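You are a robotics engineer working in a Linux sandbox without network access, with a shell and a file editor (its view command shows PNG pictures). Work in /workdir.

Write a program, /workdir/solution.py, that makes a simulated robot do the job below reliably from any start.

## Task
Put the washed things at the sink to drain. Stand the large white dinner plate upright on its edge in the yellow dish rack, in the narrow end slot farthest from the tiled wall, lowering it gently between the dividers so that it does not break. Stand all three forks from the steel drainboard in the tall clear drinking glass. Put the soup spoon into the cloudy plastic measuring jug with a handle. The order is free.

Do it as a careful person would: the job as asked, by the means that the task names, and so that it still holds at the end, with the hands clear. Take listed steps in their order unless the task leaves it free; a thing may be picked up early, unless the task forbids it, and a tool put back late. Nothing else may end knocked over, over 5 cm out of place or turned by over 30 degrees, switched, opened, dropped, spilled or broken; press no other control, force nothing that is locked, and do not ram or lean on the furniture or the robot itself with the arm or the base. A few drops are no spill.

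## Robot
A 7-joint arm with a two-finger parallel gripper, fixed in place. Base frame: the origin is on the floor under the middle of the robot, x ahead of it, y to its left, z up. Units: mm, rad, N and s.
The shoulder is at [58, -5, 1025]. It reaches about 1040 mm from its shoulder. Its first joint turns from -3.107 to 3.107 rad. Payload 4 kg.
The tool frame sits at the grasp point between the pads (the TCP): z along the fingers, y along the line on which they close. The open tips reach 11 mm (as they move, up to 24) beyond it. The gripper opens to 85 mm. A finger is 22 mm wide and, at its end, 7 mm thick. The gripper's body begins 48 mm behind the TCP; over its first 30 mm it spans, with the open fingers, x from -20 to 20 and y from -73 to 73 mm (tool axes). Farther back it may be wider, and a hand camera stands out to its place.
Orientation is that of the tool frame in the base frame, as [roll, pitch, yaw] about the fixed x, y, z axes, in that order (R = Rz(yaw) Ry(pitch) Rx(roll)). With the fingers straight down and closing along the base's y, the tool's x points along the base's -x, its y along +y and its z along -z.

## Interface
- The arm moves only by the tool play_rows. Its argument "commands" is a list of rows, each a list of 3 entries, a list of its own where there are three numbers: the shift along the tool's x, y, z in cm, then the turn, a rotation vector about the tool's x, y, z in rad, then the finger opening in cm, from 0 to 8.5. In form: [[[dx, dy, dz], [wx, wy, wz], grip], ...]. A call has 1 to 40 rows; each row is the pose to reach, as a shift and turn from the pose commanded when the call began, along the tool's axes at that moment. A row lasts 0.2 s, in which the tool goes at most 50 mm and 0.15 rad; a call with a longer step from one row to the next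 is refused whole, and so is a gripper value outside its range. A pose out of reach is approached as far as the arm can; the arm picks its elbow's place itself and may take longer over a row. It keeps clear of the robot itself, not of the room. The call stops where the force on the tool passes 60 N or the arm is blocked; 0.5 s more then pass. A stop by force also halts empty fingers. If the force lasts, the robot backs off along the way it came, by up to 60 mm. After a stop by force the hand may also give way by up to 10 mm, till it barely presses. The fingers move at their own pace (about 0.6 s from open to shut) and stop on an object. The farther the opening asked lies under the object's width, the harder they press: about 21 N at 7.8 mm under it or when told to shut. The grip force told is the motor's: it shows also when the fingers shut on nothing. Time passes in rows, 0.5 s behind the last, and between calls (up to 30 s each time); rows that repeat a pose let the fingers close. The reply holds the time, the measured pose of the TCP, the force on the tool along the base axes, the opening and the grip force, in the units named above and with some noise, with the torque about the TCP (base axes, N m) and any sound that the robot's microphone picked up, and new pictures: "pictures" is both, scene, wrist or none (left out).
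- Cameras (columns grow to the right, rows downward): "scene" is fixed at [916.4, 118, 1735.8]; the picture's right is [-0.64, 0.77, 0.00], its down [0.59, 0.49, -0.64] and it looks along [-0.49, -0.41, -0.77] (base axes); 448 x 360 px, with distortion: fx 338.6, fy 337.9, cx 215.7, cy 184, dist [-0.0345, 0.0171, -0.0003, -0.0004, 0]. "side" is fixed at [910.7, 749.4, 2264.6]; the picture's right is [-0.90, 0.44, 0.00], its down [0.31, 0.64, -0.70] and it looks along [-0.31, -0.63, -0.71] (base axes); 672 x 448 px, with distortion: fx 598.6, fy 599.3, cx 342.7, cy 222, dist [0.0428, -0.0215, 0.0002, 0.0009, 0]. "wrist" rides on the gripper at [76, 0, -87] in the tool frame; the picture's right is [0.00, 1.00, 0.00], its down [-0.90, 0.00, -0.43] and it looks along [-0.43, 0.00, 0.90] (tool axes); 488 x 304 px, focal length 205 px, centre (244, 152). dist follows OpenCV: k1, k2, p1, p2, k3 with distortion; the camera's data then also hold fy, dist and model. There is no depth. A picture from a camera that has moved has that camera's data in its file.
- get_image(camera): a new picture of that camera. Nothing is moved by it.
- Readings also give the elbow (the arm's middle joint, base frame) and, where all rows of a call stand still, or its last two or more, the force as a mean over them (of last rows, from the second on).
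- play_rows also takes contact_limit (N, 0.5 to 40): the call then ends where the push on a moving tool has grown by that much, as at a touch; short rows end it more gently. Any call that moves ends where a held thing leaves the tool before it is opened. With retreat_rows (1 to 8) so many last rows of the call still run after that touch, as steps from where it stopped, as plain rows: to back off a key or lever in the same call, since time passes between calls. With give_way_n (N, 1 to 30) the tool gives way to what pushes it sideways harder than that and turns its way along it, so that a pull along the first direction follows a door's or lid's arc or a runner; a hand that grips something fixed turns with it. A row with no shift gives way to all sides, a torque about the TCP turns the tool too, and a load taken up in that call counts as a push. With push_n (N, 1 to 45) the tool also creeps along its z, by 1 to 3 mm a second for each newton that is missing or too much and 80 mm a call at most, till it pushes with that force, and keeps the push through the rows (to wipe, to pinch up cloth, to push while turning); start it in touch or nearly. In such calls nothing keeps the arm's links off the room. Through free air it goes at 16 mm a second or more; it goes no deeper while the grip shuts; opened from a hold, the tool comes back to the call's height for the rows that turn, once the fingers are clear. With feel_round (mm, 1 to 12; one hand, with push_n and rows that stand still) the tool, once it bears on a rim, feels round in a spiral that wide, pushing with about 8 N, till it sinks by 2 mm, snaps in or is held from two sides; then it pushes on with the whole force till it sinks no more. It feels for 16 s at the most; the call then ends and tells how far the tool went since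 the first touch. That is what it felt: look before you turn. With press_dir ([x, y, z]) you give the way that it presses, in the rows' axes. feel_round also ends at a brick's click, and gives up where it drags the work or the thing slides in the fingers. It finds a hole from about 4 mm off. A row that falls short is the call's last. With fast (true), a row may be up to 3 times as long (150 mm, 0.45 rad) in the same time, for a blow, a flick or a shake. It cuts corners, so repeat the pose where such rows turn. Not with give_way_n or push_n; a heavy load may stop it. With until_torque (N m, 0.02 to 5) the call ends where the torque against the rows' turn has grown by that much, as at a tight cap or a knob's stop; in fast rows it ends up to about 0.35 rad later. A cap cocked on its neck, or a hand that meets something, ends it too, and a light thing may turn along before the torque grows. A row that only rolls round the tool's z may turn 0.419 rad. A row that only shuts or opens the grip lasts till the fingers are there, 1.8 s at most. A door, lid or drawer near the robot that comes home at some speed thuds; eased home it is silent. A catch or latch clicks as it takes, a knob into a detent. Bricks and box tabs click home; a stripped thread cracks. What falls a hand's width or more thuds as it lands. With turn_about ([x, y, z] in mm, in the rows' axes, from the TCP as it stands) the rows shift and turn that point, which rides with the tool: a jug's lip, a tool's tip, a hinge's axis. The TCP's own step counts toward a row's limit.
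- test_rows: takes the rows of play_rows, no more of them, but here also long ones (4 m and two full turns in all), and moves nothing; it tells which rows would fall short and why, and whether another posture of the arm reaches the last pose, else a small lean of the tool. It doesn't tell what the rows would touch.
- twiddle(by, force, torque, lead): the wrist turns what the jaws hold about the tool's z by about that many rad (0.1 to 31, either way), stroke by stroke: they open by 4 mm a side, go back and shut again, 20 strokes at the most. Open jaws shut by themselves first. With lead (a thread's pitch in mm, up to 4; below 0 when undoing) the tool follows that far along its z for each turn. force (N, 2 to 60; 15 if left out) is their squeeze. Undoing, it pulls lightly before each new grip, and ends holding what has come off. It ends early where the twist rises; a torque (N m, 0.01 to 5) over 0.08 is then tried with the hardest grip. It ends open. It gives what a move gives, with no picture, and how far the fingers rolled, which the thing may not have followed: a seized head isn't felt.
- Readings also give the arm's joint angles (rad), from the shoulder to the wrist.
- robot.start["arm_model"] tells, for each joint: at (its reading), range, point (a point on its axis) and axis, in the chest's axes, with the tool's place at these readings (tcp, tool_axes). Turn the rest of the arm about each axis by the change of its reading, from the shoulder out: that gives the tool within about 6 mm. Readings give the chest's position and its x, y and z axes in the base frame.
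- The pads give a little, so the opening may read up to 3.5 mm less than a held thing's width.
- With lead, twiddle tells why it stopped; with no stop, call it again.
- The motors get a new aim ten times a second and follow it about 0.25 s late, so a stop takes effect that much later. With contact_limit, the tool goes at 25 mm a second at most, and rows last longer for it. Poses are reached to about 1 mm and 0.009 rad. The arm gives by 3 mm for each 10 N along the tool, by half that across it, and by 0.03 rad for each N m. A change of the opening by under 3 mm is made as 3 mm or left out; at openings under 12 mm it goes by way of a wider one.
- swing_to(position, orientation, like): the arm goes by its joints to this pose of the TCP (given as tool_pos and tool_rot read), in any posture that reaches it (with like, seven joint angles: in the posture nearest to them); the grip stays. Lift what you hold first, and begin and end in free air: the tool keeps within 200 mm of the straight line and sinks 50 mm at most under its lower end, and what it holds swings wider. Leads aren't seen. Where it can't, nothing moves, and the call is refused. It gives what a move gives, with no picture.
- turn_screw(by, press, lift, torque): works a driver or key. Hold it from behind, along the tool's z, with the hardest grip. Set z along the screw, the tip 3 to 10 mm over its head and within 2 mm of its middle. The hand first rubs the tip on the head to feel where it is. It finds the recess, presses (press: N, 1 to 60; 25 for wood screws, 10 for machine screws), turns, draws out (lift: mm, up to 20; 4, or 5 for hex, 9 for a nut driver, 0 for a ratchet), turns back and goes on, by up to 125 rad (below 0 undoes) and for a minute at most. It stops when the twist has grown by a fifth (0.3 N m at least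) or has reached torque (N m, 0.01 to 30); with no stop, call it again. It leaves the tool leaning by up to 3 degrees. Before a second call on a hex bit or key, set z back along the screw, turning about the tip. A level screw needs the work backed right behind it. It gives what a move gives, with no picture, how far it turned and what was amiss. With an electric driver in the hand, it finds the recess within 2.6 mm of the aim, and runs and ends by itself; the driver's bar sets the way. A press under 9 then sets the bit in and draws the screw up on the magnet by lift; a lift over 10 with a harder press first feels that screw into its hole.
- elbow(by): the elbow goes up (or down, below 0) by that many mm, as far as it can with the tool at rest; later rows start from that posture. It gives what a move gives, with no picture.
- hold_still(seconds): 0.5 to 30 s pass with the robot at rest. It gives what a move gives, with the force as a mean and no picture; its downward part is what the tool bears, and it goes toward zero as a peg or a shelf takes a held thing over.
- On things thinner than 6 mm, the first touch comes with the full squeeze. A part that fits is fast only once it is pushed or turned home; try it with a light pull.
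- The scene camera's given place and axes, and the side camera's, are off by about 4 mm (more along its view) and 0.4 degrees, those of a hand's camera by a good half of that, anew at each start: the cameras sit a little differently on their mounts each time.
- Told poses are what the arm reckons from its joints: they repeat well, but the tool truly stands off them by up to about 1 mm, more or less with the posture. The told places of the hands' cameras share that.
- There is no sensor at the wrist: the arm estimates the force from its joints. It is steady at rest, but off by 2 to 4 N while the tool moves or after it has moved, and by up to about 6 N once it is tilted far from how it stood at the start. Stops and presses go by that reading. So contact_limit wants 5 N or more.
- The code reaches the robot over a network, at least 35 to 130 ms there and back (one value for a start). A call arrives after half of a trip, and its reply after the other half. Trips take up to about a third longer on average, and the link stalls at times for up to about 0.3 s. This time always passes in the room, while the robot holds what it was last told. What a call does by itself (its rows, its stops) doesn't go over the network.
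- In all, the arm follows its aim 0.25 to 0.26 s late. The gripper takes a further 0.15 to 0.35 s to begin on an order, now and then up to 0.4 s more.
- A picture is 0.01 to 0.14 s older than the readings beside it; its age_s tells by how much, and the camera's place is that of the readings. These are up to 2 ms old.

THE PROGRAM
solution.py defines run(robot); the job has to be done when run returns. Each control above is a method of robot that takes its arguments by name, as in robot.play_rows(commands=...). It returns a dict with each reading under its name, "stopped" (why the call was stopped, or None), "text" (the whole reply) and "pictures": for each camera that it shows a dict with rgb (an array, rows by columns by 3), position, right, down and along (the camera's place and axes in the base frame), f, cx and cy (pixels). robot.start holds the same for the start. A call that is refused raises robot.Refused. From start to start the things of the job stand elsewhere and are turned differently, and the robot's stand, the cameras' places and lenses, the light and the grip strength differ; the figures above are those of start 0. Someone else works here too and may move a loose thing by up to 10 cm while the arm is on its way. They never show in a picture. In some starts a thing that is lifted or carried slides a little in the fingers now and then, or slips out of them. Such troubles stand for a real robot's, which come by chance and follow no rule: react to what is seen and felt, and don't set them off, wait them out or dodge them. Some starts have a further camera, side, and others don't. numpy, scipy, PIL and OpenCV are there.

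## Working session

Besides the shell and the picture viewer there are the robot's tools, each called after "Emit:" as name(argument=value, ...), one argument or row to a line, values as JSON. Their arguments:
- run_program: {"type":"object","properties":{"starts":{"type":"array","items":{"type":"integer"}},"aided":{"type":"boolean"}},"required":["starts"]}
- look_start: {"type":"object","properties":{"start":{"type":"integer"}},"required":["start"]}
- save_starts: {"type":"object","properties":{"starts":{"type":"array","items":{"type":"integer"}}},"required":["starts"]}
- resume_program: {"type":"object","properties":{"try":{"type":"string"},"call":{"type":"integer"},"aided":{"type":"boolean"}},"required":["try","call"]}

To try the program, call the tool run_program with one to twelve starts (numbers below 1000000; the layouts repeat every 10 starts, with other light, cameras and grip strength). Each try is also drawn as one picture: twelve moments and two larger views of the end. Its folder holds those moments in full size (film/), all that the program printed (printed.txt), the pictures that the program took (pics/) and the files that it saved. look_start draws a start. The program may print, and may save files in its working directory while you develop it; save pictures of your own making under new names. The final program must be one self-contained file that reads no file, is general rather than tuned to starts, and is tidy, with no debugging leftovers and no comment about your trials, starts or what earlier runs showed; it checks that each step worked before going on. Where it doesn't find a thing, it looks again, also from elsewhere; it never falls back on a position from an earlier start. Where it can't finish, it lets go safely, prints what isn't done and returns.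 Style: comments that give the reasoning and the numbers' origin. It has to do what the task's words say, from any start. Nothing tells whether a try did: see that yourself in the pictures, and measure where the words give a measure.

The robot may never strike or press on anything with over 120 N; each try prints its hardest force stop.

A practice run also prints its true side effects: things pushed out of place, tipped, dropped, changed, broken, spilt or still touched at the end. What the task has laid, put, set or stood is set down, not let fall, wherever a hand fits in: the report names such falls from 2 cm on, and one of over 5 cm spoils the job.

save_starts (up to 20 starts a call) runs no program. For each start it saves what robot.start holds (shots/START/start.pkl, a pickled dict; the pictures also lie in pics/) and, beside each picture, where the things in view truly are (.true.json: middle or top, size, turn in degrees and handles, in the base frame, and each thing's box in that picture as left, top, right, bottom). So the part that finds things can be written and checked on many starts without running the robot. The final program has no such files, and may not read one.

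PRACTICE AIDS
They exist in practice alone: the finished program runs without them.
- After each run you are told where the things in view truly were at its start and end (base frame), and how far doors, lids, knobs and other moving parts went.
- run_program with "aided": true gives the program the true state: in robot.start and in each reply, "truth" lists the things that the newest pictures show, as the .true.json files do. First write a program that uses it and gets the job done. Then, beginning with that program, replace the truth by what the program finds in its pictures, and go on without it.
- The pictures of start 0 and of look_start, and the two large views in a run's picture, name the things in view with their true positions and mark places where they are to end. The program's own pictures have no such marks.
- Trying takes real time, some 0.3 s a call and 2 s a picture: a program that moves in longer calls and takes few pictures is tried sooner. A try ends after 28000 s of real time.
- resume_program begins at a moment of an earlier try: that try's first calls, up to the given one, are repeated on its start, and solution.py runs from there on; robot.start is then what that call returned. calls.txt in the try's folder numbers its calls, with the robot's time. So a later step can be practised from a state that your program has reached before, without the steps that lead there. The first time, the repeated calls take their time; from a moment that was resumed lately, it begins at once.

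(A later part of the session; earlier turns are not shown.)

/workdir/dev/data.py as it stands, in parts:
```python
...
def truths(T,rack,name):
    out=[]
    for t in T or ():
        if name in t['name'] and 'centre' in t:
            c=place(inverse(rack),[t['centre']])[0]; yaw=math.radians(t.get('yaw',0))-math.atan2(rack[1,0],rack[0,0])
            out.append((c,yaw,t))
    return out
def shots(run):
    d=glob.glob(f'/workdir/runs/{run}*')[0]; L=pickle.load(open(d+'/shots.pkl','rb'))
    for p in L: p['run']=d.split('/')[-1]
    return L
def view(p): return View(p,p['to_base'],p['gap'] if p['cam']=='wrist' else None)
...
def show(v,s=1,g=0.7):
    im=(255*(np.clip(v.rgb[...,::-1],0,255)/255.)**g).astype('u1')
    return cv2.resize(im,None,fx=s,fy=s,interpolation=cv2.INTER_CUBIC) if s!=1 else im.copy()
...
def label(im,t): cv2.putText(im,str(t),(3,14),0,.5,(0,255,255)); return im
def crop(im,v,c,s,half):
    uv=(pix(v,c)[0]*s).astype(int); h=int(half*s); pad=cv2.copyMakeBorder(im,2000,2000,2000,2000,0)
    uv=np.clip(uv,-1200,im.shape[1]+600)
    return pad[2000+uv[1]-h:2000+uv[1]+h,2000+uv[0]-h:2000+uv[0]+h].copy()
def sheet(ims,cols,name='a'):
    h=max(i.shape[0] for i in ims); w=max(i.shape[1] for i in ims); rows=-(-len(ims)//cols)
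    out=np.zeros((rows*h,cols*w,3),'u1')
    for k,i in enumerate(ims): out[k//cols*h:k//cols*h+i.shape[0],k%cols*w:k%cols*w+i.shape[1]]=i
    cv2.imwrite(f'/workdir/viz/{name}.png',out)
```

```bash
cd /workdir && cat src/80_job.py
```

```text
# --------------------------------------------------------------------------
# The job
# --------------------------------------------------------------------------

# Places of the hand camera for a survey and the spots that it looks at. From about
# 380 mm it takes in most of the board, and a fork's neck is still four pixels wide.
STATIONS = [((150, -190, 400), (90, -60, 100)), ((330, -230, 370), (390, -110, 0)),
            ((520, -190, 370), (510, -80, 0)), ((510, 10, 370), (500, 120, 0)),
            ((310, 10, 370), (370, 120, 0))]

Pick = namedtuple("Pick", "piece grip way posture cost")


class Job:
    def __init__(self, robot):
        self.arm = Arm(robot, first_rack(robot.start))
        self.planner = self.arm.planner
        self.random = np.random.default_rng(1)
        self.pieces, self.vessels, self.plate = [], {}, None
        self.stowed = {GLASS: 0, JUG: 0}
        self.leaning = {}       # the heading toward which the handles lean in each vessel
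        self.held = None        # the thing in the fingers, placed in the tool's frame
        self.board = 0.0        # the height at which the pads last felt the board
        self.back = []          # the poses through which the hand gets back into free air
        self.failures = 0
        self.racked = False

    # ---- knowing where things are

    def mark(self):
        """Enter the loose things among the planner's obstacles."""
        obstacles = self.planner.obstacles = fittings()
        for vessel, where in self.vessels.items():
            obstacles[vessel.name] = [drum(where, vessel.mouth + 4, 0, vessel.height)]
            if vessel is JUG:
                obstacles[vessel.name].append(drum(where @ pose(72 * X), 30, 0, vessel.height))
            if self.stowed[vessel]:
                obstacles["handles in " + vessel.name] = [
                    drum(where, vessel.mouth + 25, vessel.height, vessel.height + 50)]
        for piece in self.pieces:
            ends = place(piece.where, [(-88, 0, 2), (20, 0, 5), (48, 0, 0), (80, 0, 0)])
            obstacles[id(piece)] = [rod(*ends[:2], 10), rod(*ends[2:], piece.kind.stations[:, 1].max())]
        if self.plate is not None:
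            obstacles["plate"] = [drum(self.plate, PLATE_RADIUS, -PLATE_DEPTH, 0)]

    def survey(self, spread=0):
        """Find everything anew; spread (mm) shifts the camera's places at random."""
        arm = self.arm
        arm.grip(85)
        views = []
        stations = STATIONS if arm.tool[0, 3] < 350 else STATIONS[::-1]
        for eye, spot in stations:
            shifts = np.vstack([np.zeros(3), self.random.uniform(-70, 70, (7, 3))]).repeat(12, 0)
            eyes = eye + shifts + spread * self.random.uniform(-1, 1, 3) * (1, 1, 0.3)
            tools = gazes(eyes, np.array(spot), np.tile(np.arange(12) * math.pi / 6, 8))
            if arm.reach(tools[:, None], np.linalg.norm(shifts, axis=1) / 40) is not None:
                views.append(arm.look())
        if not views:
            raise Trouble("the arm finds no place to look from")
        if not self.vessels:
            arm.reframe(arm.to_base @ fit_rack(views))
            views = [View(view.picture, arm.to_base, view.gap) for view in views]
        for vessel in (GLASS, JUG):
            where = find_vessel(vessel, views, self.vessels.get(vessel))
            if where is not None:
                self.vessels[vessel] = where
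        self.pieces = find_pieces(views, self.vessels)
        if not self.racked:
            self.plate = find_plate(views)
        self.mark()

    def peer(self, spot, onward=None):
        """Go and look down on a spot, past what the hand holds."""
        count = 300
        angles = self.random.uniform(0, 2 * math.pi, (2, count))
        far, up = self.random.uniform(60, 200, count), self.random.uniform(290, 460, count)
        eyes = spot * (1, 1, 0) + far[:, None] * level(angles[0]) + up[:, None] * Z
        sides = (0.4, -0.4) if self.held else (0,)
        tools = np.concatenate([gazes(eyes, spot, angles[1], aside) for aside in sides])
        costs = np.tile(np.linalg.norm(eyes - spot, axis=1) / 100, len(sides))
        if not self.carry(tools[:, None], costs, onward):
            raise Trouble("the arm finds no place to look from")
        return self.arm.look()

    def carry(self, ways, costs, onward=None):
        """Swing to the handiest way; a held piece stays over the board if it can."""
        rules = [None]
        if self.held:
            rules.insert(0, lambda tools: over_board((tools @ self.held.where)[..., :3, 3]))
        self.back = []
        for rule in rules:
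            number = self.arm.reach(ways, costs, rule, onward)
            self.check_grip()
            if number is not None:
                self.way = ways[number]
                return True
        return False

    # ---- holding

    def hold(self, thing):
        self.held = thing
        self.arm.load = np.zeros((0, 4)) if thing is None else carried(
            thing.where, plate_balls() if thing.kind is PLATE else cutlery_balls(thing.kind))

    def check_grip(self):
        """Nothing here is thinner than 2.4 mm, so shut fingers have lost their load."""
        if self.held and self.arm.gap < 1:
            name = self.held.kind.name
            self.hold(None)
            raise Trouble(f"the {name} has slipped out of the fingers")

    def check_seat(self, view=None):
        """See how the held thing sits in the fingers. Returns how far it has slid."""
        self.check_grip()
        seen = refit_held(view or self.arm.look(), self.held)
        if seen is None:
            raise Trouble(f"the {self.held.kind.name} does not sit in the fingers as it should")
        before = self.arm.load
        self.hold(seen)
        return np.linalg.norm(self.arm.load - before, axis=1).max()

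    def move(self, *goals, **options):
        """A straight move that has to arrive."""
        arrived = self.arm.line(*goals, **options)
        self.check_grip()
        if not arrived:
            raise Trouble(f"a move ended early ({self.arm.reply['stopped'] or 'out of reach'})")

    def feel_board(self, tool):
        """Lower the pads until they touch the board, then ease off by a millimetre."""
        arm = self.arm
        self.move(shifted(tool, (self.board + 5) * Z), contact_limit=8)
        if arm.line(shifted(tool, (self.board - 6) * Z), step=1, contact_limit=5):
            raise Trouble("the fingers do not find the board")
        height = arm.tool[2, 3] - tool[2, 3]
        if height > self.board + 4:
            raise Trouble("the fingers have landed on something")
        self.board = height
        self.move(shifted(tool, (height + 1) * Z))

    # ---- cutlery

    def free_descents(self, wheres, grips, kind, skip):
        """The descents to grips on pieces at wheres that are free for the hand and for
        the piece. Returns the numbers of their grips, and the ways."""
        planner = self.planner
        ways = descents(wheres @ np.array([grip.tool for grip in grips]))
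        numbers = np.arange(len(ways)) % len(grips)
        free = []
        for way, grip in zip(ways, (grips[k] for k in numbers)):
            balls, load = hand_balls(grip.opening), carried(inverse(grip.tool), cutlery_balls(kind))
            if planner.hand_room(way, balls[PAD_BALLS:], skip).min() > 4:
                pads, piece = (planner.hand_room(way, part, skip + ("counter",)) for part in (balls[:PAD_BALLS], load))
                free.append(pads.min() > 2 and piece.min() > min(5, piece[-1] - 1)
                            and planner.swing_room(way[0], np.vstack([balls, load])) > 8)
            else:
                free.append(False)
        return numbers[free], ways[free]

    def picks(self, piece, grips):
        """The possible picks of a piece with these grips, the handiest first."""
        numbers, ways = self.free_descents(piece.where, grips, piece.kind, (id(piece),))
        way, q, cost = self.planner.postures(ways, hand_balls(30))
        cost = (cost + [grips[numbers[k]].cost for k in way] + 0.5 * travel(self.arm.joints, q[:, 0])
                + np.linalg.norm(ways[way, 0, :2, 3] - ways[way, -1, :2, 3], axis=1) / 300)
        return [Pick(piece, grips[numbers[way[k]]], ways[way[k]], q[k, 0], cost[k]) for k in np.argsort(cost)]

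    def insertions(self, thing):
        """Ways of the tool that put a held piece into its vessel, and their costs.
        Each ends with the hand's way back."""
        vessel = thing.kind.vessel
        centre, inside = self.vessels[vessel][:3, 3] * (1, 1, 0), self.stowed[vessel]
        headings = self.leaning[vessel] + np.radians(np.arange(-45, 46, 15)) if inside else np.radians(np.arange(0, 360, 15))
        balls = hand_balls(30)
        ways, costs = [], []
        for heading in headings:
            # A later piece comes to stand on the heads of those before it.
            for lift in 2 + 4 * inside + np.arange(0, 13, 4):
                way = insertion(thing.kind, centre, heading, lift) @ inverse(thing.where)
                way = np.concatenate([way, [shifted(way[-1], 70 * Z - 50 * level(heading))]])
                if (self.planner.hand_room(way, balls, ("handles in " + vessel.name,)).min() > 1
                        and self.planner.hand_room(way, balls, ("handles in " + vessel.name, vessel.name)).min() > 12):
                    ways.append(way)
                    costs.append(lift / 8 + (3 * abs(heading - self.leaning[vessel]) if inside else 0))
                    break
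        return np.reshape(ways, (-1, 5, 4, 4)), np.array(costs)

    def onward(self, kind):
        """The stowing grips with which this kind can be brought into its vessel, each with
        the postures for that and their costs."""
        found = []
        for grip in stowing_grips(kind) if kind.vessel in self.vessels else ():
            ways, costs = self.insertions(Thing(kind, inverse(grip.tool)))
            way, q, cost = self.planner.postures(ways, hand_balls(30))
            if len(way):
                found.append((grip, q[:, 0], cost + costs[way]))
        return found

    def next_pick(self):
        """The handiest pick from which a piece can go straight into its vessel. Failing
        that, the handiest for moving one to a better place. Also which of the two it is."""
        direct, tight = [], []
        for kind in (FORK, SPOON):
            pieces = [piece for piece in self.pieces if piece.kind is kind]
            for grip, q, cost in self.onward(kind) if pieces else ():
                tight += [piece for piece in pieces if not any(piece is other for other in tight)]
                direct += [pick._replace(cost=pick.cost + (cost + travel(pick.posture, q)).min())
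                           for piece in pieces for pick in self.picks(piece, [grip])]
        picks = direct or [pick for piece in tight for pick in self.picks(piece, shifting_grips(piece.kind))]
        if not picks:
            raise Trouble("the hand cannot get at the cutlery that is left")
        # After a failure, chance has a say, so that the same pick is not tried over and over.
        return min(picks, key=lambda pick: pick.cost + min(self.failures, 3) * self.random.random()), bool(direct)

    def take(self, pick):
        """Pick a piece off the board, looking at it anew at every stage of the way down."""
        arm, piece, grip = self.arm, pick.piece, pick.grip
        name = piece.kind.name
        arm.grip(grip.opening)
        if not arm.swing(pick.posture):
            raise Trouble(f"the arm finds no way to the {name}")
        self.back = pick.way[[-2, 0]]
        offsets = pick.way[:, :3, 3] - pick.way[-1, :3, 3]
        for stage in range(3):
            seen = refit_lying(arm.look(), piece)
            if seen is None or apart(seen.where, pick.piece.where)[0] > 12:
                raise Trouble(f"the {name} is no longer where it was")
            piece, tool = seen, seen.where @ grip.tool
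            if stage == 0:
                self.move(shifted(tool, offsets[-2]), contact_limit=8)
            elif stage == 1:
                self.feel_board(tool)
        lying = shifted(piece.where, self.board * Z)
        if abs((inverse(arm.tool) @ lying @ grip.tool)[1, 3]) > 4:
            raise Trouble(f"the {name} does not lie between the fingers")
        arm.grip(0)
        if abs(arm.gap - grip.width) > 3.5:
            raise Trouble(f"the fingers have shut to {arm.gap:.0f} mm, which is not the {name}'s width")
        # Closing has drawn the piece into the plane between the pads.
        seat = grip.tool.copy()
        seat[[0, 2], 3] = (inverse(lying) @ arm.tool)[[0, 2], 3]
        self.hold(Thing(piece.kind, inverse(seat)))
        self.pieces = [other for other in self.pieces if other is not pick.piece]
        self.mark()
        self.move(*(shifted(tool, offset) for offset in offsets[[-2, 0]]), step=12)

    def stow(self):
        """Stand the held piece in its vessel."""
        arm, kind = self.arm, self.held.kind
        vessel = kind.vessel
        ways, costs = self.insertions(self.held)
        way, q, cost = self.planner.postures(ways, hand_balls(30))
        if not len(way):
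            raise Trouble(f"the arm cannot bring the {kind.name} into the {vessel.name}")
        onward = q[np.argmin(cost + costs[way] + travel(arm.joints, q[:, 0])), 0]
        view = self.peer(self.vessels[vessel][:3, 3] + 0.7 * vessel.height * Z, onward)
        where = find_vessel(vessel, [view], self.vessels[vessel])
        if where is None:
            raise Trouble(f"the {vessel.name} is not to be seen")
        self.vessels[vessel] = where
        self.mark()
        self.check_seat(view)
        seat = self.held.where
        if not self.carry(*self.insertions(self.held)):
            raise Trouble(f"the arm cannot bring the {kind.name} into the {vessel.name}")
        way = self.way
        self.check_seat()
        way = way @ seat @ inverse(self.held.where)
        self.back = way[2::-1]
        self.move(way[0], way[1], step=10)
        arm.look()
        self.move(way[2], contact_limit=6)
        arm.look()
        self.move(shifted(way[3], 20 * Z), contact_limit=6)
        arm.line(way[3], step=1.5, contact_limit=5)
        arm.look()
        self.leaning[vessel] = math.atan2(way[3][1, 2], way[3][0, 2])
        arm.grip(30)
        self.hold(None)
        self.stowed[vessel] += 1
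        self.back = [way[4], shifted(way[4], 50 * Z)]
        self.move(way[4], step=10)
        arm.look()
        self.move(shifted(way[4], 50 * Z))
        self.mark()

    def lay_down(self):
        """Lay the held piece on a free part of the board where it is easy to take again."""
        arm, kind = self.arm, self.held.kind
        tool, opening = inverse(self.held.where), arm.gap + 10
        corners = [(x, y, finger_tip(opening)) for x in (-11, 11) for y in (-opening / 2 - 7, opening / 2 + 7)]
        grip = Grip(shifted(tool, max(0, -place(tool, corners)[:, 2].min()) * Z), opening, arm.gap, 0)
        wanted = [found[0] for found in self.onward(kind)][:3]
        count = 150
        spots = self.random.uniform((300, -200, 0), (600, 200, 0), (count, 3))
        wheres = pose(spots, turns(Z, self.random.uniform(0, 2 * math.pi, count)))
        room = self.planner.hand_room(wheres, cutlery_balls(kind), ("counter",))
        inside = over_board(place(wheres, [100 * X, -100 * X])).all(-1)
        wheres, room = wheres[(room > 20) & inside], room[(room > 20) & inside]
        options = []
        for where, free in zip(wheres, room):
            again = wanted and self.picks(Thing(kind, where), wanted)
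            for way in self.free_descents(where, [grip], kind, ())[1]:
                options.append((way, (again[0].cost if again else 20) + max(70 - free, 0) / 25, where))
        if not options:
            raise Trouble(f"there is no place for the {kind.name}")
        ways, costs, wheres = (np.array(column) for column in zip(*options))
        if not self.carry(ways, costs):
            raise Trouble(f"the arm cannot lay the {kind.name} down")
        way = self.way
        self.back = way[[-2, 0]]
        self.move(way[-2], shifted(way[-1], (self.board + 8) * Z), contact_limit=8)
        arm.line(shifted(way[-1], (self.board + 1.5) * Z), step=1, contact_limit=5)
        self.pieces.append(Thing(kind, way[-1] @ inverse(grip.tool)))
        arm.grip(grip.opening)
        self.hold(None)
        self.move(way[-2], way[0])
        self.mark()

    # ---- the plate

    def plate_ways(self):
        """Ways of the tool from beside the plate's rim to over the slot, and their costs."""
        flat = pose(self.plate[:3, 3], axes(self.plate[:3, 2], X))
        ways, costs = [], []
        # Held steeper than the rim slopes, the lower finger's linkage can clear the hoops.
        for azimuth, steeper in itertools.product(range(0, 360, 9), (6, 10, 14)):
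            cost = steeper / 8 + abs(azimuth % 36 - 18) / 9
            azimuth, pitch = math.radians(azimuth), RIM_SLOPE + math.radians(steeper)
            grip = shifted(flat @ plate_grip(azimuth, pitch), 3 * Z)
            back = grip @ pose(-42 * Z)
            inward = np.concatenate([[shifted(back, 110 * Z), back], between(back, grip, 3), [shifted(grip, 55 * Z)]])
            if self.planner.hand_room(inward, hand_balls(PLATE_OPENING), ("plate",)).min() < 3:
                continue
            load = carried(inverse(plate_grip(azimuth, RIM_SLOPE)), plate_balls())
            heading = azimuth - math.pi
            for x, y in ((90, -170), (40, -180), (40, -110)):
                stages = np.array([(heading, pitch, *grip[:2, 3]), (heading, math.pi / 2, x, y),
                                   (-math.pi / 2, math.pi / 2, x, y),
                                   (-math.pi / 2, math.pi / 2 + RIM_SLOPE, 0, SLOT_BACK - 25)])
                steps = np.concatenate([np.linspace(a, b, 7)[1:] for a, b in zip(stages, stages[1:])])
                turning = np.array([hanging(*step, load) for step in steps])
                if self.planner.hand_room(turning, np.vstack([hand_balls(5), load]), ("plate",)).min() > 15:
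                    down = shifted(turning[-1], -(RACK_TOP + 25 - RACK_FLOOR) * Z)
                    ways.append(np.concatenate([inward[[0, 1, 4, 5]], turning, [down]]))
                    costs.append(cost)
        return np.reshape(ways, (-1, 23, 4, 4)), np.array(costs)

    def rack_plate(self):
        arm = self.arm
        arm.grip(PLATE_OPENING)
        if not self.carry(*self.plate_ways()):
            raise Trouble("the arm finds no way to take the plate")
        way, planned = self.way, self.plate
        self.back = way[1::-1]
        arm.look()
        self.move(way[1], contact_limit=8)
        arm.look()
        self.move(way[2], step=3, contact_limit=8)
        arm.look()
        arm.grip(0)
        if not 2 < arm.gap < 9:
            raise Trouble("the fingers have not closed on the plate's rim")
        inward = way[2][:3, 2]
        self.hold(Thing(PLATE, inverse(plate_grip(math.atan2(-inward[1], -inward[0]), RIM_SLOPE))))
        self.plate = None
        self.mark()
        self.move(shifted(way[2], 15 * Z), step=3, rest=0)
        self.move(way[3], step=8)
        self.check_seat()
        self.move(*way[4:-1], step=15)
        self.check_seat()
        # Upright, with its foot 4 mm in front of the hoop behind the slot: it will lean
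        # back on that hoop by a few degrees only.
        goal = arm.aim @ self.held.where
        turn = Rot.align_vectors([-Y], [goal[:3, 2]])[0].as_matrix() @ goal[:3, :3]
        goal = pose((0, SLOT_BACK - 6 - PLATE_DEPTH, RACK_FLOOR + PLATE_RADIUS), turn) @ inverse(self.held.where)
        self.move(shifted(goal, (RACK_TOP + 15 - RACK_FLOOR) * Z), step=8, rest=3)
        arm.look()
        self.move(shifted(goal, 12 * Z), contact_limit=8, rest=3)
        hanging_force = arm.force[2]
        for depth in range(10, -20, -2):
            self.move(shifted(goal, depth * Z), step=1, rest=3)
            if arm.force[2] > hanging_force + 3:
                break
        else:
            raise Trouble("the plate does not reach the rack's floor")
        arm.look()
        self.plate = arm.tool @ self.held.where
        for opening in (12, 24, 50):
            arm.grip(opening)
        self.hold(None)
        self.racked = True
        self.move(arm.aim @ pose(-70 * Z), step=10)
        self.mark()
        arm.look()
        arm.grip(85)
        self.peer(self.plate[:3, 3])

    # ---- the whole

    def withdraw(self):
        """After a trouble, get the hand back into free air the way it came."""
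        arm = self.arm
        if self.held is None and arm.opening == 0:
            arm.grip(arm.gap + 14)
        for goal in self.back:
            if goal[2, 3] > arm.aim[2, 3] + 2:
                arm.line(goal, contact_limit=15)
        self.back = []

    def work(self):
        self.survey()
        for _ in range(12):
            try:
                if self.held:
                    self.lay_down()
                    self.survey(40)
                if not self.pieces:
                    break
                pick, direct = self.next_pick()
                self.take(pick)
                if direct:
                    self.check_seat()
                    self.stow()
                else:
                    self.lay_down()
                self.failures = 0
            except Trouble as trouble:
                print(f"Trying again, because {trouble}.")
                self.failures += 1
                self.withdraw()
                if not self.held:
                    self.survey(40)
        self.survey(40)
        self.rack_plate()


def run(robot):
    Job(robot).work()
```

```bash
cd /workdir && cat dev/aid.py dev/truthsense.py dev/data.py dev/off.py dev/fake.py layouts.py
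```

```text
import pickle
def rack_truth(T):
    slot=[t for t in T if 'slot' in t['name']][0]
    R=turns(Z,math.radians(slot['yaw'])); c=np.array(slot['top'],float)+155.6*R[:,1]; c[2]=850
    return pose(c,R)
SHOTS=[]; RACK=[None]; JOB=[None]; SEEN={}
def truths(T,rack,name):
    out=[]
    for t in T or ():
        if name in t['name'] and 'centre' in t:
            c=place(inverse(rack),[t['centre']])[0]; yaw=math.radians(t.get('yaw',0))-math.atan2(rack[1,0],rack[0,0])
            out.append((c,yaw,t))
    return out
def logged(robot):
    import sys,time
    class L:
        start=robot.start; Refused=robot.Refused; last=robot.start; calls=0
        def __getattr__(s,k):
            f=getattr(robot,k)
            def g(**kw):
                L.calls+=1
                fr=sys._getframe(1); names=[]
                while fr is not None:
                    if 'self' in fr.f_locals and isinstance(fr.f_locals['self'],Job) and fr.f_code.co_name not in ('work','move','carry'): names.append(f'{fr.f_code.co_name}')
                    fr=fr.f_back
                tag='/'.join(names[::-1])
                try: r=f(**kw)
                except robot.Refused as e:
                    print(f'  [{L.calls}] {tag} REFUSED',e,np.round(L.last['joint angles'],2),np.round(kw.get('like',0),2)); raise
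                job=JOB[0]
                if k=='get_image':
                    p=dict(r['pictures'][kw['camera']])
                    p.update(truth=r.get('truth'),cam=kw['camera'],gap=L.last['finger_gap'],call=L.calls,tool_pos=L.last['tool_pos'],tool_rot=L.last['tool_rot'],tag=tag)
                    if job: p.update(to_base=job.arm.to_base,held=job.held and (job.held.kind.name,job.held.where),stowed={v.name:n for v,n in job.stowed.items()},
                                     vessels={v.name:w for v,w in job.vessels.items()},pieces=[(x.kind.name,x.where) for x in job.pieces],plate=job.plate)
                    SHOTS.append(p); r['pictures'][kw['camera']]['truth']=r.get('truth')
                    line=f'  [{L.calls}] t{L.last["time"]:.0f} {tag} gap {L.last["finger_gap"]}'
                    if job and r.get('truth'):
                        tool=RACK[0]; tool=inverse(RACK[0])@job.arm.to_base@job.arm.tool
                        line+=f' at {tool[:3,3].round()}'
                        if job.held:
                            mid=place(job.held.where,[(0,0,-14 if job.held.kind is PLATE else 7.4)])[0]
                            own=[(place(inverse(tool),[c])[0],t) for c,yaw,t in truths(r['truth'],RACK[0],job.held.kind.name)]
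                            if own:
                                o,t=min(own,key=lambda a:np.linalg.norm(a[0]-mid)); line+=f' held {job.held.kind.name} true-believed {(o-mid).round(1)} tilt {t["tilt"]} foot {t["foot_top_z"][0]-850}'
                        now={}
                        for n in ('fork','spoon','glass','jug','plate'):
                            for c,yaw,t in truths(r['truth'],RACK[0],n):
                                if job.held and n==job.held.kind.name and np.linalg.norm(c-tool[:3,3])<130 and (n=='plate' or np.linalg.norm(place(inverse(tool),[c])[0]-mid)<25): continue
                                if not any(np.linalg.norm(c-o)<2.5 for o in SEEN.get(n,[])):
                                    SEEN.setdefault(n,[]).append(c); line+=f'\n        NEW {n} {c.round()} yaw {round((math.degrees(yaw)+180)%360-180)} tilt {t["tilt"]} z {np.array(t["foot_top_z"])-850}'
                    print(line)
                elif 'tool_pos' in r:
                    L.last=r
                    if r['stopped']: print(f'  [{L.calls}] t{r["time"]:.0f} {tag} STOP {r["stopped"][:70]} F {r["contact_force"]} z {r["tool_pos"][2]-850:.1f} gap {r["finger_gap"]}')
                    if 'sound' in r['text'] or 'heard' in r['text']: print(f'  [{L.calls}] {tag} SOUND',[l for l in r['text'].split('\n') if 'sound' in l or 'heard' in l])
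                return r
            return g
    return L()
def run(robot):
    import time,traceback
    np.set_printoptions(suppress=True,linewidth=200)
    robot=logged(robot)
    if robot.start.get('truth'): RACK[0]=rack_truth(robot.start['truth'])
    t0=time.process_time()
    try:
        JOB[0]=Job(robot); JOB[0].work()
    except Exception: print(traceback.format_exc())
    finally:
        print('END t',robot.last['time'],'calls',robot.calls,'cpu',round(time.process_time()-t0))
        pickle.dump(SHOTS,open('shots.pkl','wb'))

def first_rack(start): return rack_truth(start['truth'])
def _T(view,name): return truths(view.picture['truth'],RACK[0],name)
def fit_rack(views): return np.eye(4)
def true_vessel(vessel,c,yaw): return pose(c*(1,1,0)+(27.5*level(yaw) if vessel is JUG else 0),turns(Z,yaw+math.pi))
def find_vessel(vessel,views,near=None):
    for v in views[::-1]:
        for c,yaw,t in _T(v,vessel.name): return true_vessel(vessel,c,yaw)
def find_pieces(views,vessels):
    out=[]
    for v in views[::-1]:
        for kind in (FORK,SPOON):
            for c,yaw,t in _T(v,kind.name):
                if c[2]<20 and c[2]>-5 and all(np.linalg.norm(c[:2]-o.where[:2,3])>6 for o in out): out.append(Thing(kind,pose(c*(1,1,0),turns(Z,yaw))))
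    return out
def find_plate(views):
    for v in views[::-1]:
        for c,yaw,t in _T(v,'plate'):
            R=turns(Y,-math.radians(t['tilt'])); return pose(c+14*R[:,2],R)
def refit_lying(view,piece):
    for p in find_pieces([view],{}):
        if apart(p.where,piece.where)[0]<15: return p
def refit_held(view,thing):
    tool=view.camera@inverse(CAMERA)
    return thing
import pickle,sys,glob,math,cv2,numpy as np
sys.path.insert(0,'/workdir'); sys.path.insert(0,'/workdir/dev')
from mont import mont
import importlib,prog as S
from prog import *
np.set_printoptions(suppress=True,linewidth=200)
def rack_truth(T):
    slot=[t for t in T if 'slot' in t['name']][0]
    R=turns(Z,math.radians(slot['yaw'])); c=np.array(slot['top'],float)+155.6*R[:,1]; c[2]=850
    return pose(c,R)
def truths(T,rack,name):
    out=[]
    for t in T or ():
        if name in t['name'] and 'centre' in t:
            c=place(inverse(rack),[t['centre']])[0]; yaw=math.radians(t.get('yaw',0))-math.atan2(rack[1,0],rack[0,0])
            out.append((c,yaw,t))
    return out
def shots(run):
    d=glob.glob(f'/workdir/runs/{run}*')[0]; L=pickle.load(open(d+'/shots.pkl','rb'))
    for p in L: p['run']=d.split('/')[-1]
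    return L
def view(p): return View(p,p['to_base'],p['gap'] if p['cam']=='wrist' else None)
def pix(v,P):
    own=(np.asarray(P,float)-v.eye)@v.camera[:3,:3]
    return own[...,:2]/own[...,2:]*v.focal+v.centre,own[...,2]
def show(v,s=1,g=0.7):
    im=(255*(np.clip(v.rgb[...,::-1],0,255)/255.)**g).astype('u1')
    return cv2.resize(im,None,fx=s,fy=s,interpolation=cv2.INTER_CUBIC) if s!=1 else im.copy()
def draw(im,v,P,s,col=(0,0,255),dots=False):
    uv,z=pix(v,P); uv=(uv+.5)*s-.5
    for k in range(len(P)-(not dots)):
        if dots:
            if z[k]>10 and abs(uv[k]).max()<5000: cv2.circle(im,tuple((uv[k]*16).astype(int).tolist()),16,col,-1,cv2.LINE_AA,4)
        elif z[k]>10 and z[k+1]>10 and abs(uv[k:k+2]).max()<5000: cv2.line(im,tuple((uv[k]*16).astype(int).tolist()),tuple((uv[k+1]*16).astype(int).tolist()),col,1,cv2.LINE_AA,4)
    return im
def ring(c,r,z,n=48): return np.asarray(c)*(1,1,0)+r*level(np.linspace(0,2*math.pi,n+1))+z*Z
def label(im,t): cv2.putText(im,str(t),(3,14),0,.5,(0,255,255)); return im
def crop(im,v,c,s,half):
    uv=(pix(v,c)[0]*s).astype(int); h=int(half*s); pad=cv2.copyMakeBorder(im,2000,2000,2000,2000,0)
    uv=np.clip(uv,-1200,im.shape[1]+600)
    return pad[2000+uv[1]-h:2000+uv[1]+h,2000+uv[0]-h:2000+uv[0]+h].copy()
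def sheet(ims,cols,name='a'):
    h=max(i.shape[0] for i in ims); w=max(i.shape[1] for i in ims); rows=-(-len(ims)//cols)
    out=np.zeros((rows*h,cols*w,3),'u1')
    for k,i in enumerate(ims): out[k//cols*h:k//cols*h+i.shape[0],k%cols*w:k%cols*w+i.shape[1]]=i
    cv2.imwrite(f'/workdir/viz/{name}.png',out)
import sys; sys.path.insert(0,'/workdir/dev')
from fake import *
from solution import *
np.set_printoptions(suppress=True,linewidth=200,precision=2)
import io,contextlib
def job(n):
    f=Fake(n); S.RACK[0]=rack_truth(f.T)
    with contextlib.redirect_stdout(io.StringIO()):
        j=Job(logged(f)); j.survey()
    return j
"""A kinematic stand-in for the robot, to catch plain errors offline."""
import sys,pickle,copy,numpy as np,math
sys.path.insert(0,'/workdir')
import solution as S
from layouts import truth
from scipy.spatial.transform import Rotation as Rot
class Fake:
    class Refused(Exception): pass
    def __init__(s,n):
        s.start=pickle.load(open(f'/workdir/shots/{n}/start.pkl','rb')); s.T=copy.deepcopy(truth(n)); s.start['truth']=s.T
        s.chain=S.Chain(s.start,np.eye(4)); s.q=np.array(s.start['joint angles']); s.tool=S.pose(s.start['tool_pos'],Rot.from_euler('xyz',s.start['tool_rot']).as_matrix())
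        s.gap=85; s.t=0; s.held=None; s.F=0
    def reply(s,stop=None):
        if s.held:
            t,rel=s.held; w=s.tool@rel; t['centre']=w[:3,3].tolist(); t['yaw']=math.degrees(math.atan2(w[1,0],w[0,0]))
        return {'time':s.t,'tool_pos':s.tool[:3,3].tolist(),'tool_rot':Rot.from_matrix(s.tool[:3,:3]).as_euler('xyz').tolist(),'joint angles':s.q.tolist(),'finger_gap':s.gap,'contact_force':[0,0,s.F],'stopped':stop,'text':'','grip_force':0}
    def play_rows(s,commands,**o):
        first=s.tool; stop=None
        for d,w,g in commands:
            s.tool=first@S.pose(np.array(d)*10,Rot.from_rotvec(w).as_matrix()); s.t+=.2
            low=S.place(s.tool,[(a*11,b*(s.gap/2+7),S.finger_tip(s.gap)) for a in(1,-1) for b in (1,-1)])[:,2].min()
            if low<850 and 'contact_limit' in o: stop='touch'; break
        q,sp=s.chain.solve(s.tool,s.q[2],np.sign(s.q[5])); assert sp>0,(q,sp); s.q=q
        if g==0 and not s.held:
            t=min((t for t in s.T if any(k in t['name'] for k in('fork','spoon','plate'))),key=lambda t:np.linalg.norm(t['centre']-s.tool[:3,3]) if 'plate' not in t['name'] else abs(np.linalg.norm(t['centre']-s.tool[:3,3])-114)*3+30)
            rel=S.inverse(s.tool)@S.pose(t['centre'],S.turns(S.Z,math.radians(t['yaw']))); s.held=(t,rel)
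            s.gap=5 if 'plate' in t['name'] else 2*S.profile(S.FORK,S.inverse(rel)[0,3])[0]
        elif g>0: s.held=None; s.gap=g*10
        s.F=5 if s.held and 'plate' in s.held[0]['name'] and s.tool[2,3]<1095 else 0
        return s.reply(stop)
    def swing_to(s,position,orientation,like):
        s.t+=np.abs(s.q-like).max()/.33; s.q=np.array(like); s.tool=S.pose(position,Rot.from_euler('xyz',orientation).as_matrix()); return s.reply()
    def get_image(s,camera):
        p=dict(s.start['pictures']['wrist']); c=s.tool@S.CAMERA; p.update(position=c[:3,3],right=c[:3,0],down=c[:3,1],along=c[:3,2])
        return {'pictures':{camera:p},'truth':copy.deepcopy(s.T)}
if __name__=='__main__':
    import os; os.chdir('/workdir'); f=Fake(int(sys.argv[1])); os.chdir('/tmp'); S.run(f)
import pickle,json,numpy as np
U=np.array([-1,-1])/2**.5; V=np.array([1,-1])/2**.5
def truth(s):
    seen={}
    for c in ('side','scene','wrist'):
        try: t=json.load(open(f'shots/{s}/pics/000_{c}.true.json'))
        except FileNotFoundError: continue
        for th in t['things']:
            seen[(th['name'],tuple(th.get('centre',th.get('top'))))]=th
    return list(seen.values())
if __name__=='__main__':
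  for s in range(10):
    T=truth(s)
    slot=[t for t in T if 'slot' in t['name']][0]
    c=np.array(slot['top'][:2])+155.6*V
    f=lambda p:(round((np.array(p[:2])-c)@U),round((np.array(p[:2])-c)@V))
    print(s,'rack',c.round(),'shoulder',f([60,0]),' | '.join(f"{t['name'].split()[-1]} {f(t['centre'])} {round((t.get('yaw',-135)+135+180)%360-180)}" for t in sorted(T,key=lambda t:t['name']) if 'centre' in t and t['name']!='dish rack'))
    for t in T:
        if 'pivot' in t: print('     ',t['name'],'pivot',f(t['pivot']),t['pivot'][2],'handle',f(t['handles'][0]),t['handles'][0][2])
```

```bash
cd /workdir && python layouts.py | grep -v pivot && ls runs && ls runs/010_start26 && cat mont.py
```

```text
0 rack [ 690. -226.] shoulder (286, -605) plate (108, -28) 0 | fork (552, 32) -85 | fork (608, -65) -87 | fork (470, -130) -177 | jug (402, 155) 70 | spoon (474, -192) 0 | glass (356, -23) -120
1 rack [ 620. -226.] shoulder (236, -556) plate (109, -28) 0 | fork (511, 117) -83 | fork (371, 18) -39 | fork (609, -54) 101 | jug (329, 237) -156 | spoon (431, -158) 15 | lever (-125, 169) 0 | glass (288, -123) 4
2 rack [ 655. -190.] shoulder (286, -555) plate (110, -28) 0 | fork (420, 161) 56 | fork (467, -100) 176 | fork (612, -96) 87 | casing (955, -110) 0 | jug (284, 260) -91 | spoon (475, -192) 0 | glass (294, -163) -103
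3 rack [ 584. -190.] shoulder (236, -505) plate (109, -27) 0 | fork (593, 71) 58 | fork (477, -62) 0 | fork (386, -129) 1 | jug (334, 3) -180 | spoon (480, -216) 8 | glass (308, -218) 98
4 rack [ 690. -155.] shoulder (336, -555) plate (108, -28) 0 | fork (584, 68) 30 | fork (421, 23) -103 | fork (569, -158) 12 | jug (317, 212) -10 | spoon (353, -223) 176 | glass (316, -69) -38
5 rack [ 620. -226.] shoulder (236, -556) plate (109, -28) 0 | fork (477, 2) 0 | fork (477, -63) 0 | fork (634, -139) -71 | jug (557, 112) -153 | spoon (474, -193) 0 | glass (325, -86) -25
6 rack [ 690. -155.] shoulder (336, -555) plate (108, -28) 0 | hood (954, -87) 0 | fork (554, 12) -1 | fork (477, -62) 0 | fork (477, -127) 0 | casing (954, -110) 0 | jug (416, 133) -168 | spoon (474, -193) 0 | glass (308, -200) 129
7 rack [ 655. -191.] shoulder (286, -556) plate (109, -28) 0 | fork (536, 83) 69 | fork (338, 16) -149 | fork (477, -129) 0 | jug (345, 174) -18 | spoon (474, -193) 0 | glass (322, -108) 143
8 rack [ 655. -191.] shoulder (286, -556) plate (109, -28) 0 | fork (584, 146) -142 | fork (342, -22) 178 | fork (431, -81) -171 | jug (384, 193) -69 | spoon (474, -193) 0 | glass (317, -202) -58
9 rack [ 655. -191.] shoulder (286, -556) plate (109, -28) 0 | hood (954, -87) 0 | fork (618, 182) 100 | fork (375, 131) 144 | fork (511, -129) 9 | casing (954, -111) 0 | jug (484, -14) 179 | spoon (474, -193) 0 | glass (310, -94) 101
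002_start0
003_start1
004_start0
005_start0
006_start5
007_start5
008_start20
008_start21
008_start22
008_start23
008_start24
008_start25
009_start23
010_start26
010_start27
010_start28
010_start29
010_start30
010_start32
010_start35
calls.txt
film
film.png
pics
printed.txt
shots.pkl
solution.py
import cv2,sys,numpy as np
def mont(imgs,cols,scale=1.0,gamma=1.0):
    ims=[]
    for im in imgs:
        if isinstance(im,str): im=cv2.imread(im)
        if im.ndim==2: im=cv2.cvtColor(im,cv2.COLOR_GRAY2BGR)
        if gamma!=1: im=(255*(im/255.)**gamma).astype(np.uint8)
        if scale!=1: im=cv2.resize(im,None,fx=scale,fy=scale,interpolation=cv2.INTER_CUBIC if scale>1 else cv2.INTER_AREA)
        ims.append(im)
    h=max(i.shape[0] for i in ims);w=max(i.shape[1] for i in ims)
    rows=(len(ims)+cols-1)//cols
    M=np.zeros((rows*h,cols*w,3),np.uint8)
    for k,i in enumerate(ims):
        M[k//cols*h:k//cols*h+i.shape[0],k%cols*w:k%cols*w+i.shape[1]]=i
    return M
if __name__=='__main__':
    cv2.imwrite(sys.argv[1],mont(sys.argv[5:],int(sys.argv[2]),float(sys.argv[3]),float(sys.argv[4])))
```

View /workdir/start0/pics/000_side.png

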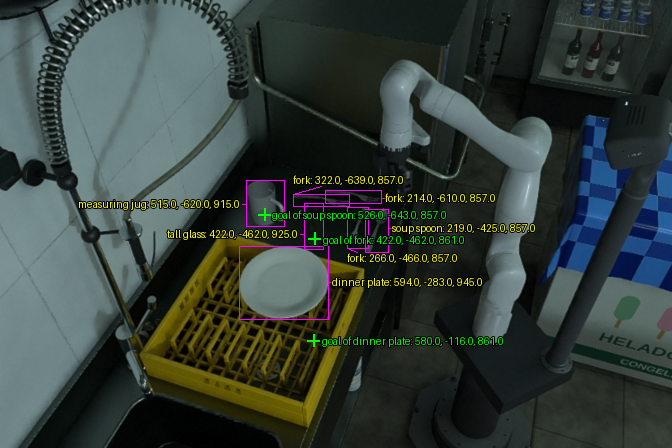

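```bash
cd /workdir && cat > t.py <<'EOF'
import sys; sys.path.insert(0,'dev')
from data import *
ims=[]
for r in ['010_start26','010_start27','010_start28','010_start29']:
    L=[p for p in shots(r) if p['tag']=='survey'][:5]
    for p in (L[0],L[1],L[3]): ims.append(label(show(view(p),1,1.0),p['run']+' '+str(p['call'])))
sheet(ims,3)
import collections
for r in sorted(glob.glob('runs/008*')+glob.glob('runs/010*')):
    L=shots(r.split('/')[-1]); print(r,len(L),dict(collections.Counter(p['tag'] for p in L)))
EOF
python t.py
```

```text
runs/008_start20 115 {'survey': 50, 'take': 12, 'check_seat': 3, 'stow/peer': 3, 'stow/check_seat': 3, 'stow': 12, 'shift_piece/take': 23, 'rack_plate': 6, 'rack_plate/check_seat': 2, 'rack_plate/peer': 1}
runs/008_start21 68 {'survey': 15, 'shift_piece/take': 11, 'take': 12, 'check_seat': 4, 'stow/peer': 4, 'stow/check_seat': 4, 'stow': 16, 'rack_plate': 2}
runs/008_start22 74 {'survey': 15, 'take': 6, 'check_seat': 2, 'stow/peer': 2, 'stow/check_seat': 2, 'stow': 8, 'shift_piece/take': 30, 'rack_plate': 6, 'rack_plate/check_seat': 2, 'rack_plate/peer': 1}
runs/008_start23 61 {'survey': 10, 'take': 12, 'check_seat': 4, 'stow/peer': 4, 'stow/check_seat': 4, 'stow': 16, 'shift_piece/take': 9, 'rack_plate': 2}
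runs/008_start24 62 {'survey': 10, 'take': 12, 'check_seat': 4, 'stow/peer': 4, 'stow/check_seat': 4, 'stow': 16, 'shift_piece/take': 3, 'rack_plate': 6, 'rack_plate/check_seat': 2, 'rack_plate/peer': 1}
runs/008_start25 22 {'survey': 5, 'take': 6, 'check_seat': 2, 'stow/peer': 2, 'stow/check_seat': 2, 'stow': 5}
runs/010_start26 62 {'survey': 10, 'take': 15, 'check_seat': 4, 'stow/peer': 4, 'stow/check_seat': 4, 'stow': 16, 'rack_plate': 6, 'rack_plate/check_seat': 2, 'rack_plate/peer': 1}
runs/010_start27 114 {'survey': 55, 'take': 36, 'check_seat': 2, 'stow/peer': 2, 'stow/check_seat': 2, 'stow': 8, 'rack_plate': 6, 'rack_plate/check_seat': 2, 'rack_plate/peer': 1}
runs/010_start28 73 {'survey': 15, 'take': 21, 'check_seat': 4, 'stow/peer': 4, 'stow/check_seat': 4, 'stow': 16, 'rack_plate': 6, 'rack_plate/check_seat': 2, 'rack_plate/peer': 1}
runs/010_start29 107 {'survey': 55, 'take': 29, 'check_seat': 2, 'stow/peer': 2, 'stow/check_seat': 2, 'stow': 8, 'rack_plate': 6, 'rack_plate/check_seat': 2, 'rack_plate/peer': 1}
runs/010_start30 115 {'survey': 50, 'take': 35, 'check_seat': 3, 'stow/peer': 3, 'stow/check_seat': 3, 'stow': 12, 'rack_plate': 6, 'rack_plate/check_seat': 2, 'rack_plate/peer': 1}
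runs/010_start32 115 {'survey': 50, 'take': 35, 'check_seat': 3, 'stow/peer': 3, 'stow/check_seat': 3, 'stow': 12, 'rack_plate': 6, 'rack_plate/check_seat': 2, 'rack_plate/peer': 1}
runs/010_start35 104 {'survey': 50, 'take': 24, 'check_seat': 3, 'stow/peer': 3, 'stow/check_seat': 3, 'stow': 12, 'rack_plate': 6, 'rack_plate/check_seat': 2, 'rack_plate/peer': 1}
```

View /workdir/viz/a.png

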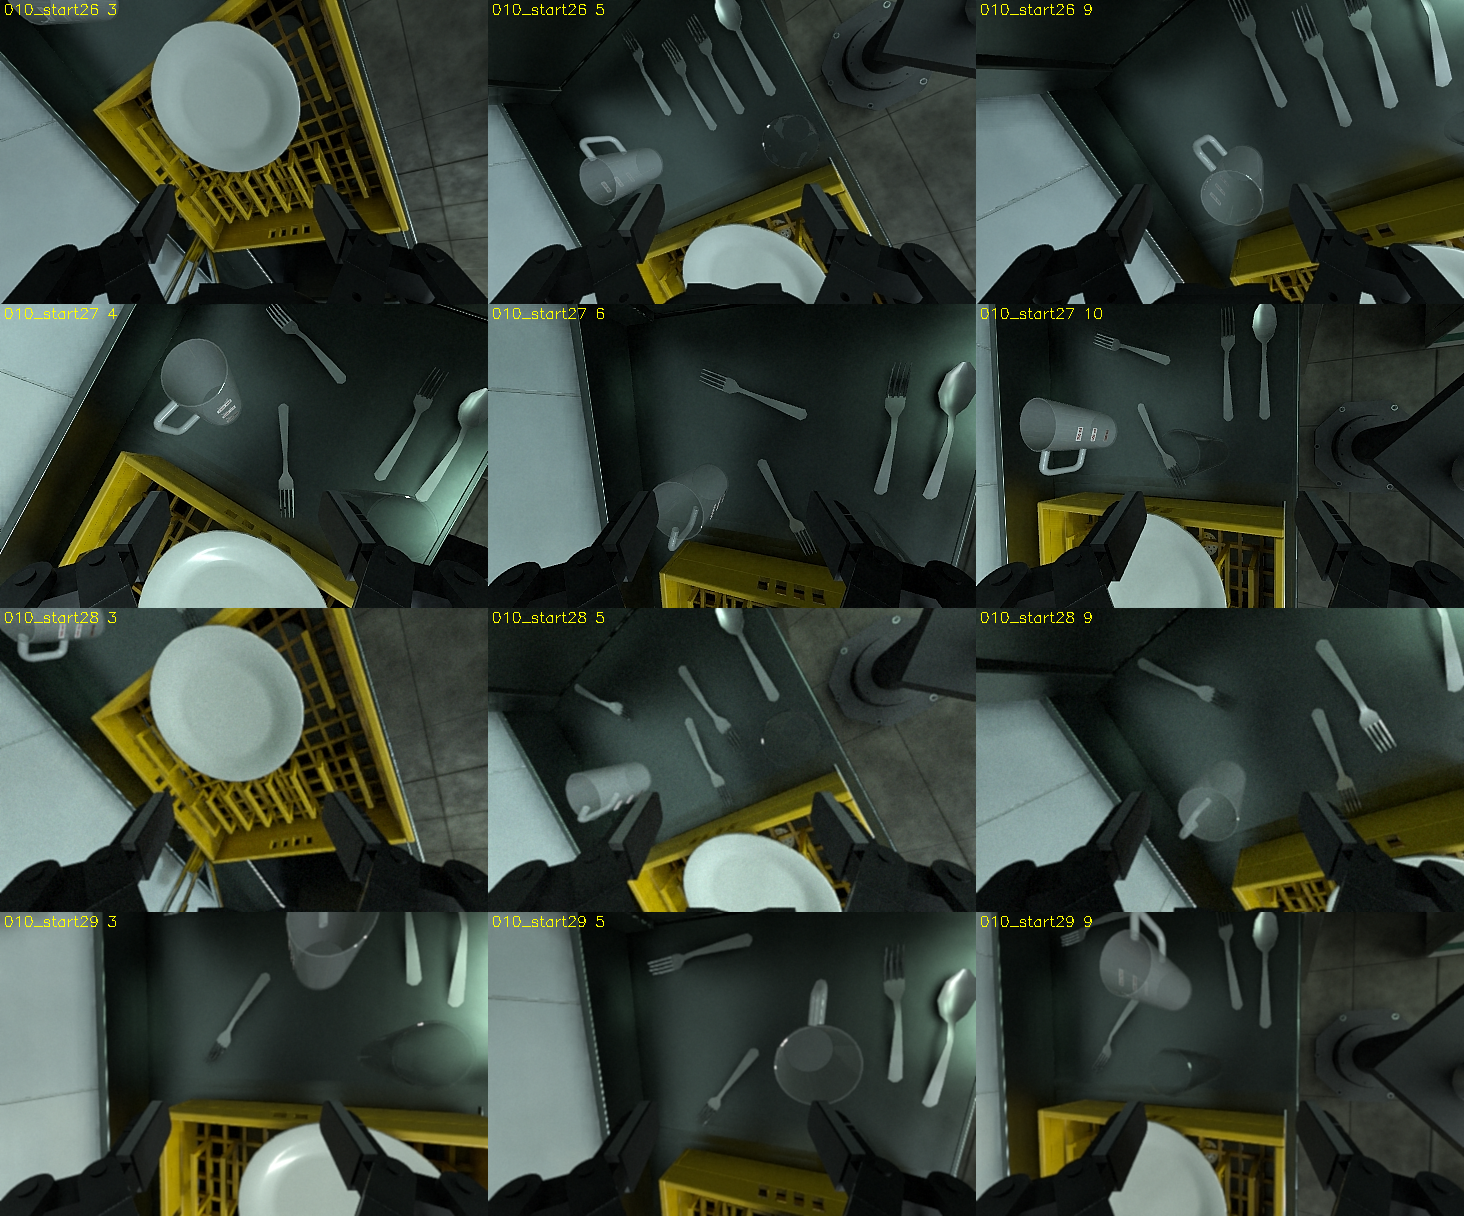

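```bash
cd /workdir && cat > t.py <<'EOF'
import sys; sys.path.insert(0,'dev')
from data import *
ims=[]
for r in ['008_start20','008_start21','008_start23','008_start24','010_start26','010_start27','010_start28','010_start29']:
    L=[p for p in shots(r) if p['tag']=='survey'][:5]
    for p in L:
        v=view(p); c=p['vessels'].get('glass')
        T=[t for q in L for t in truths(q['truth'],q['to_base'],'glass')]
        c=T[0][0]
        g=np.log(v.rgb.mean(-1)+8); g=cv2.GaussianBlur(g,(0,0),.6); h=g-cv2.GaussianBlur(g,(0,0),8)
        im=cv2.cvtColor(np.clip(128+h*600,0,255).astype('u1'),cv2.COLOR_GRAY2BGR); im=cv2.resize(im,None,fx=2,fy=2,interpolation=cv2.INTER_CUBIC)
        ims.append(label(crop(im,v,c*(1,1,0)+90*Z,2,55),p['run'][4:]+' '+str(p['call'])))
sheet(ims,7)
EOF
python t.py
```

```text
(no output)
```

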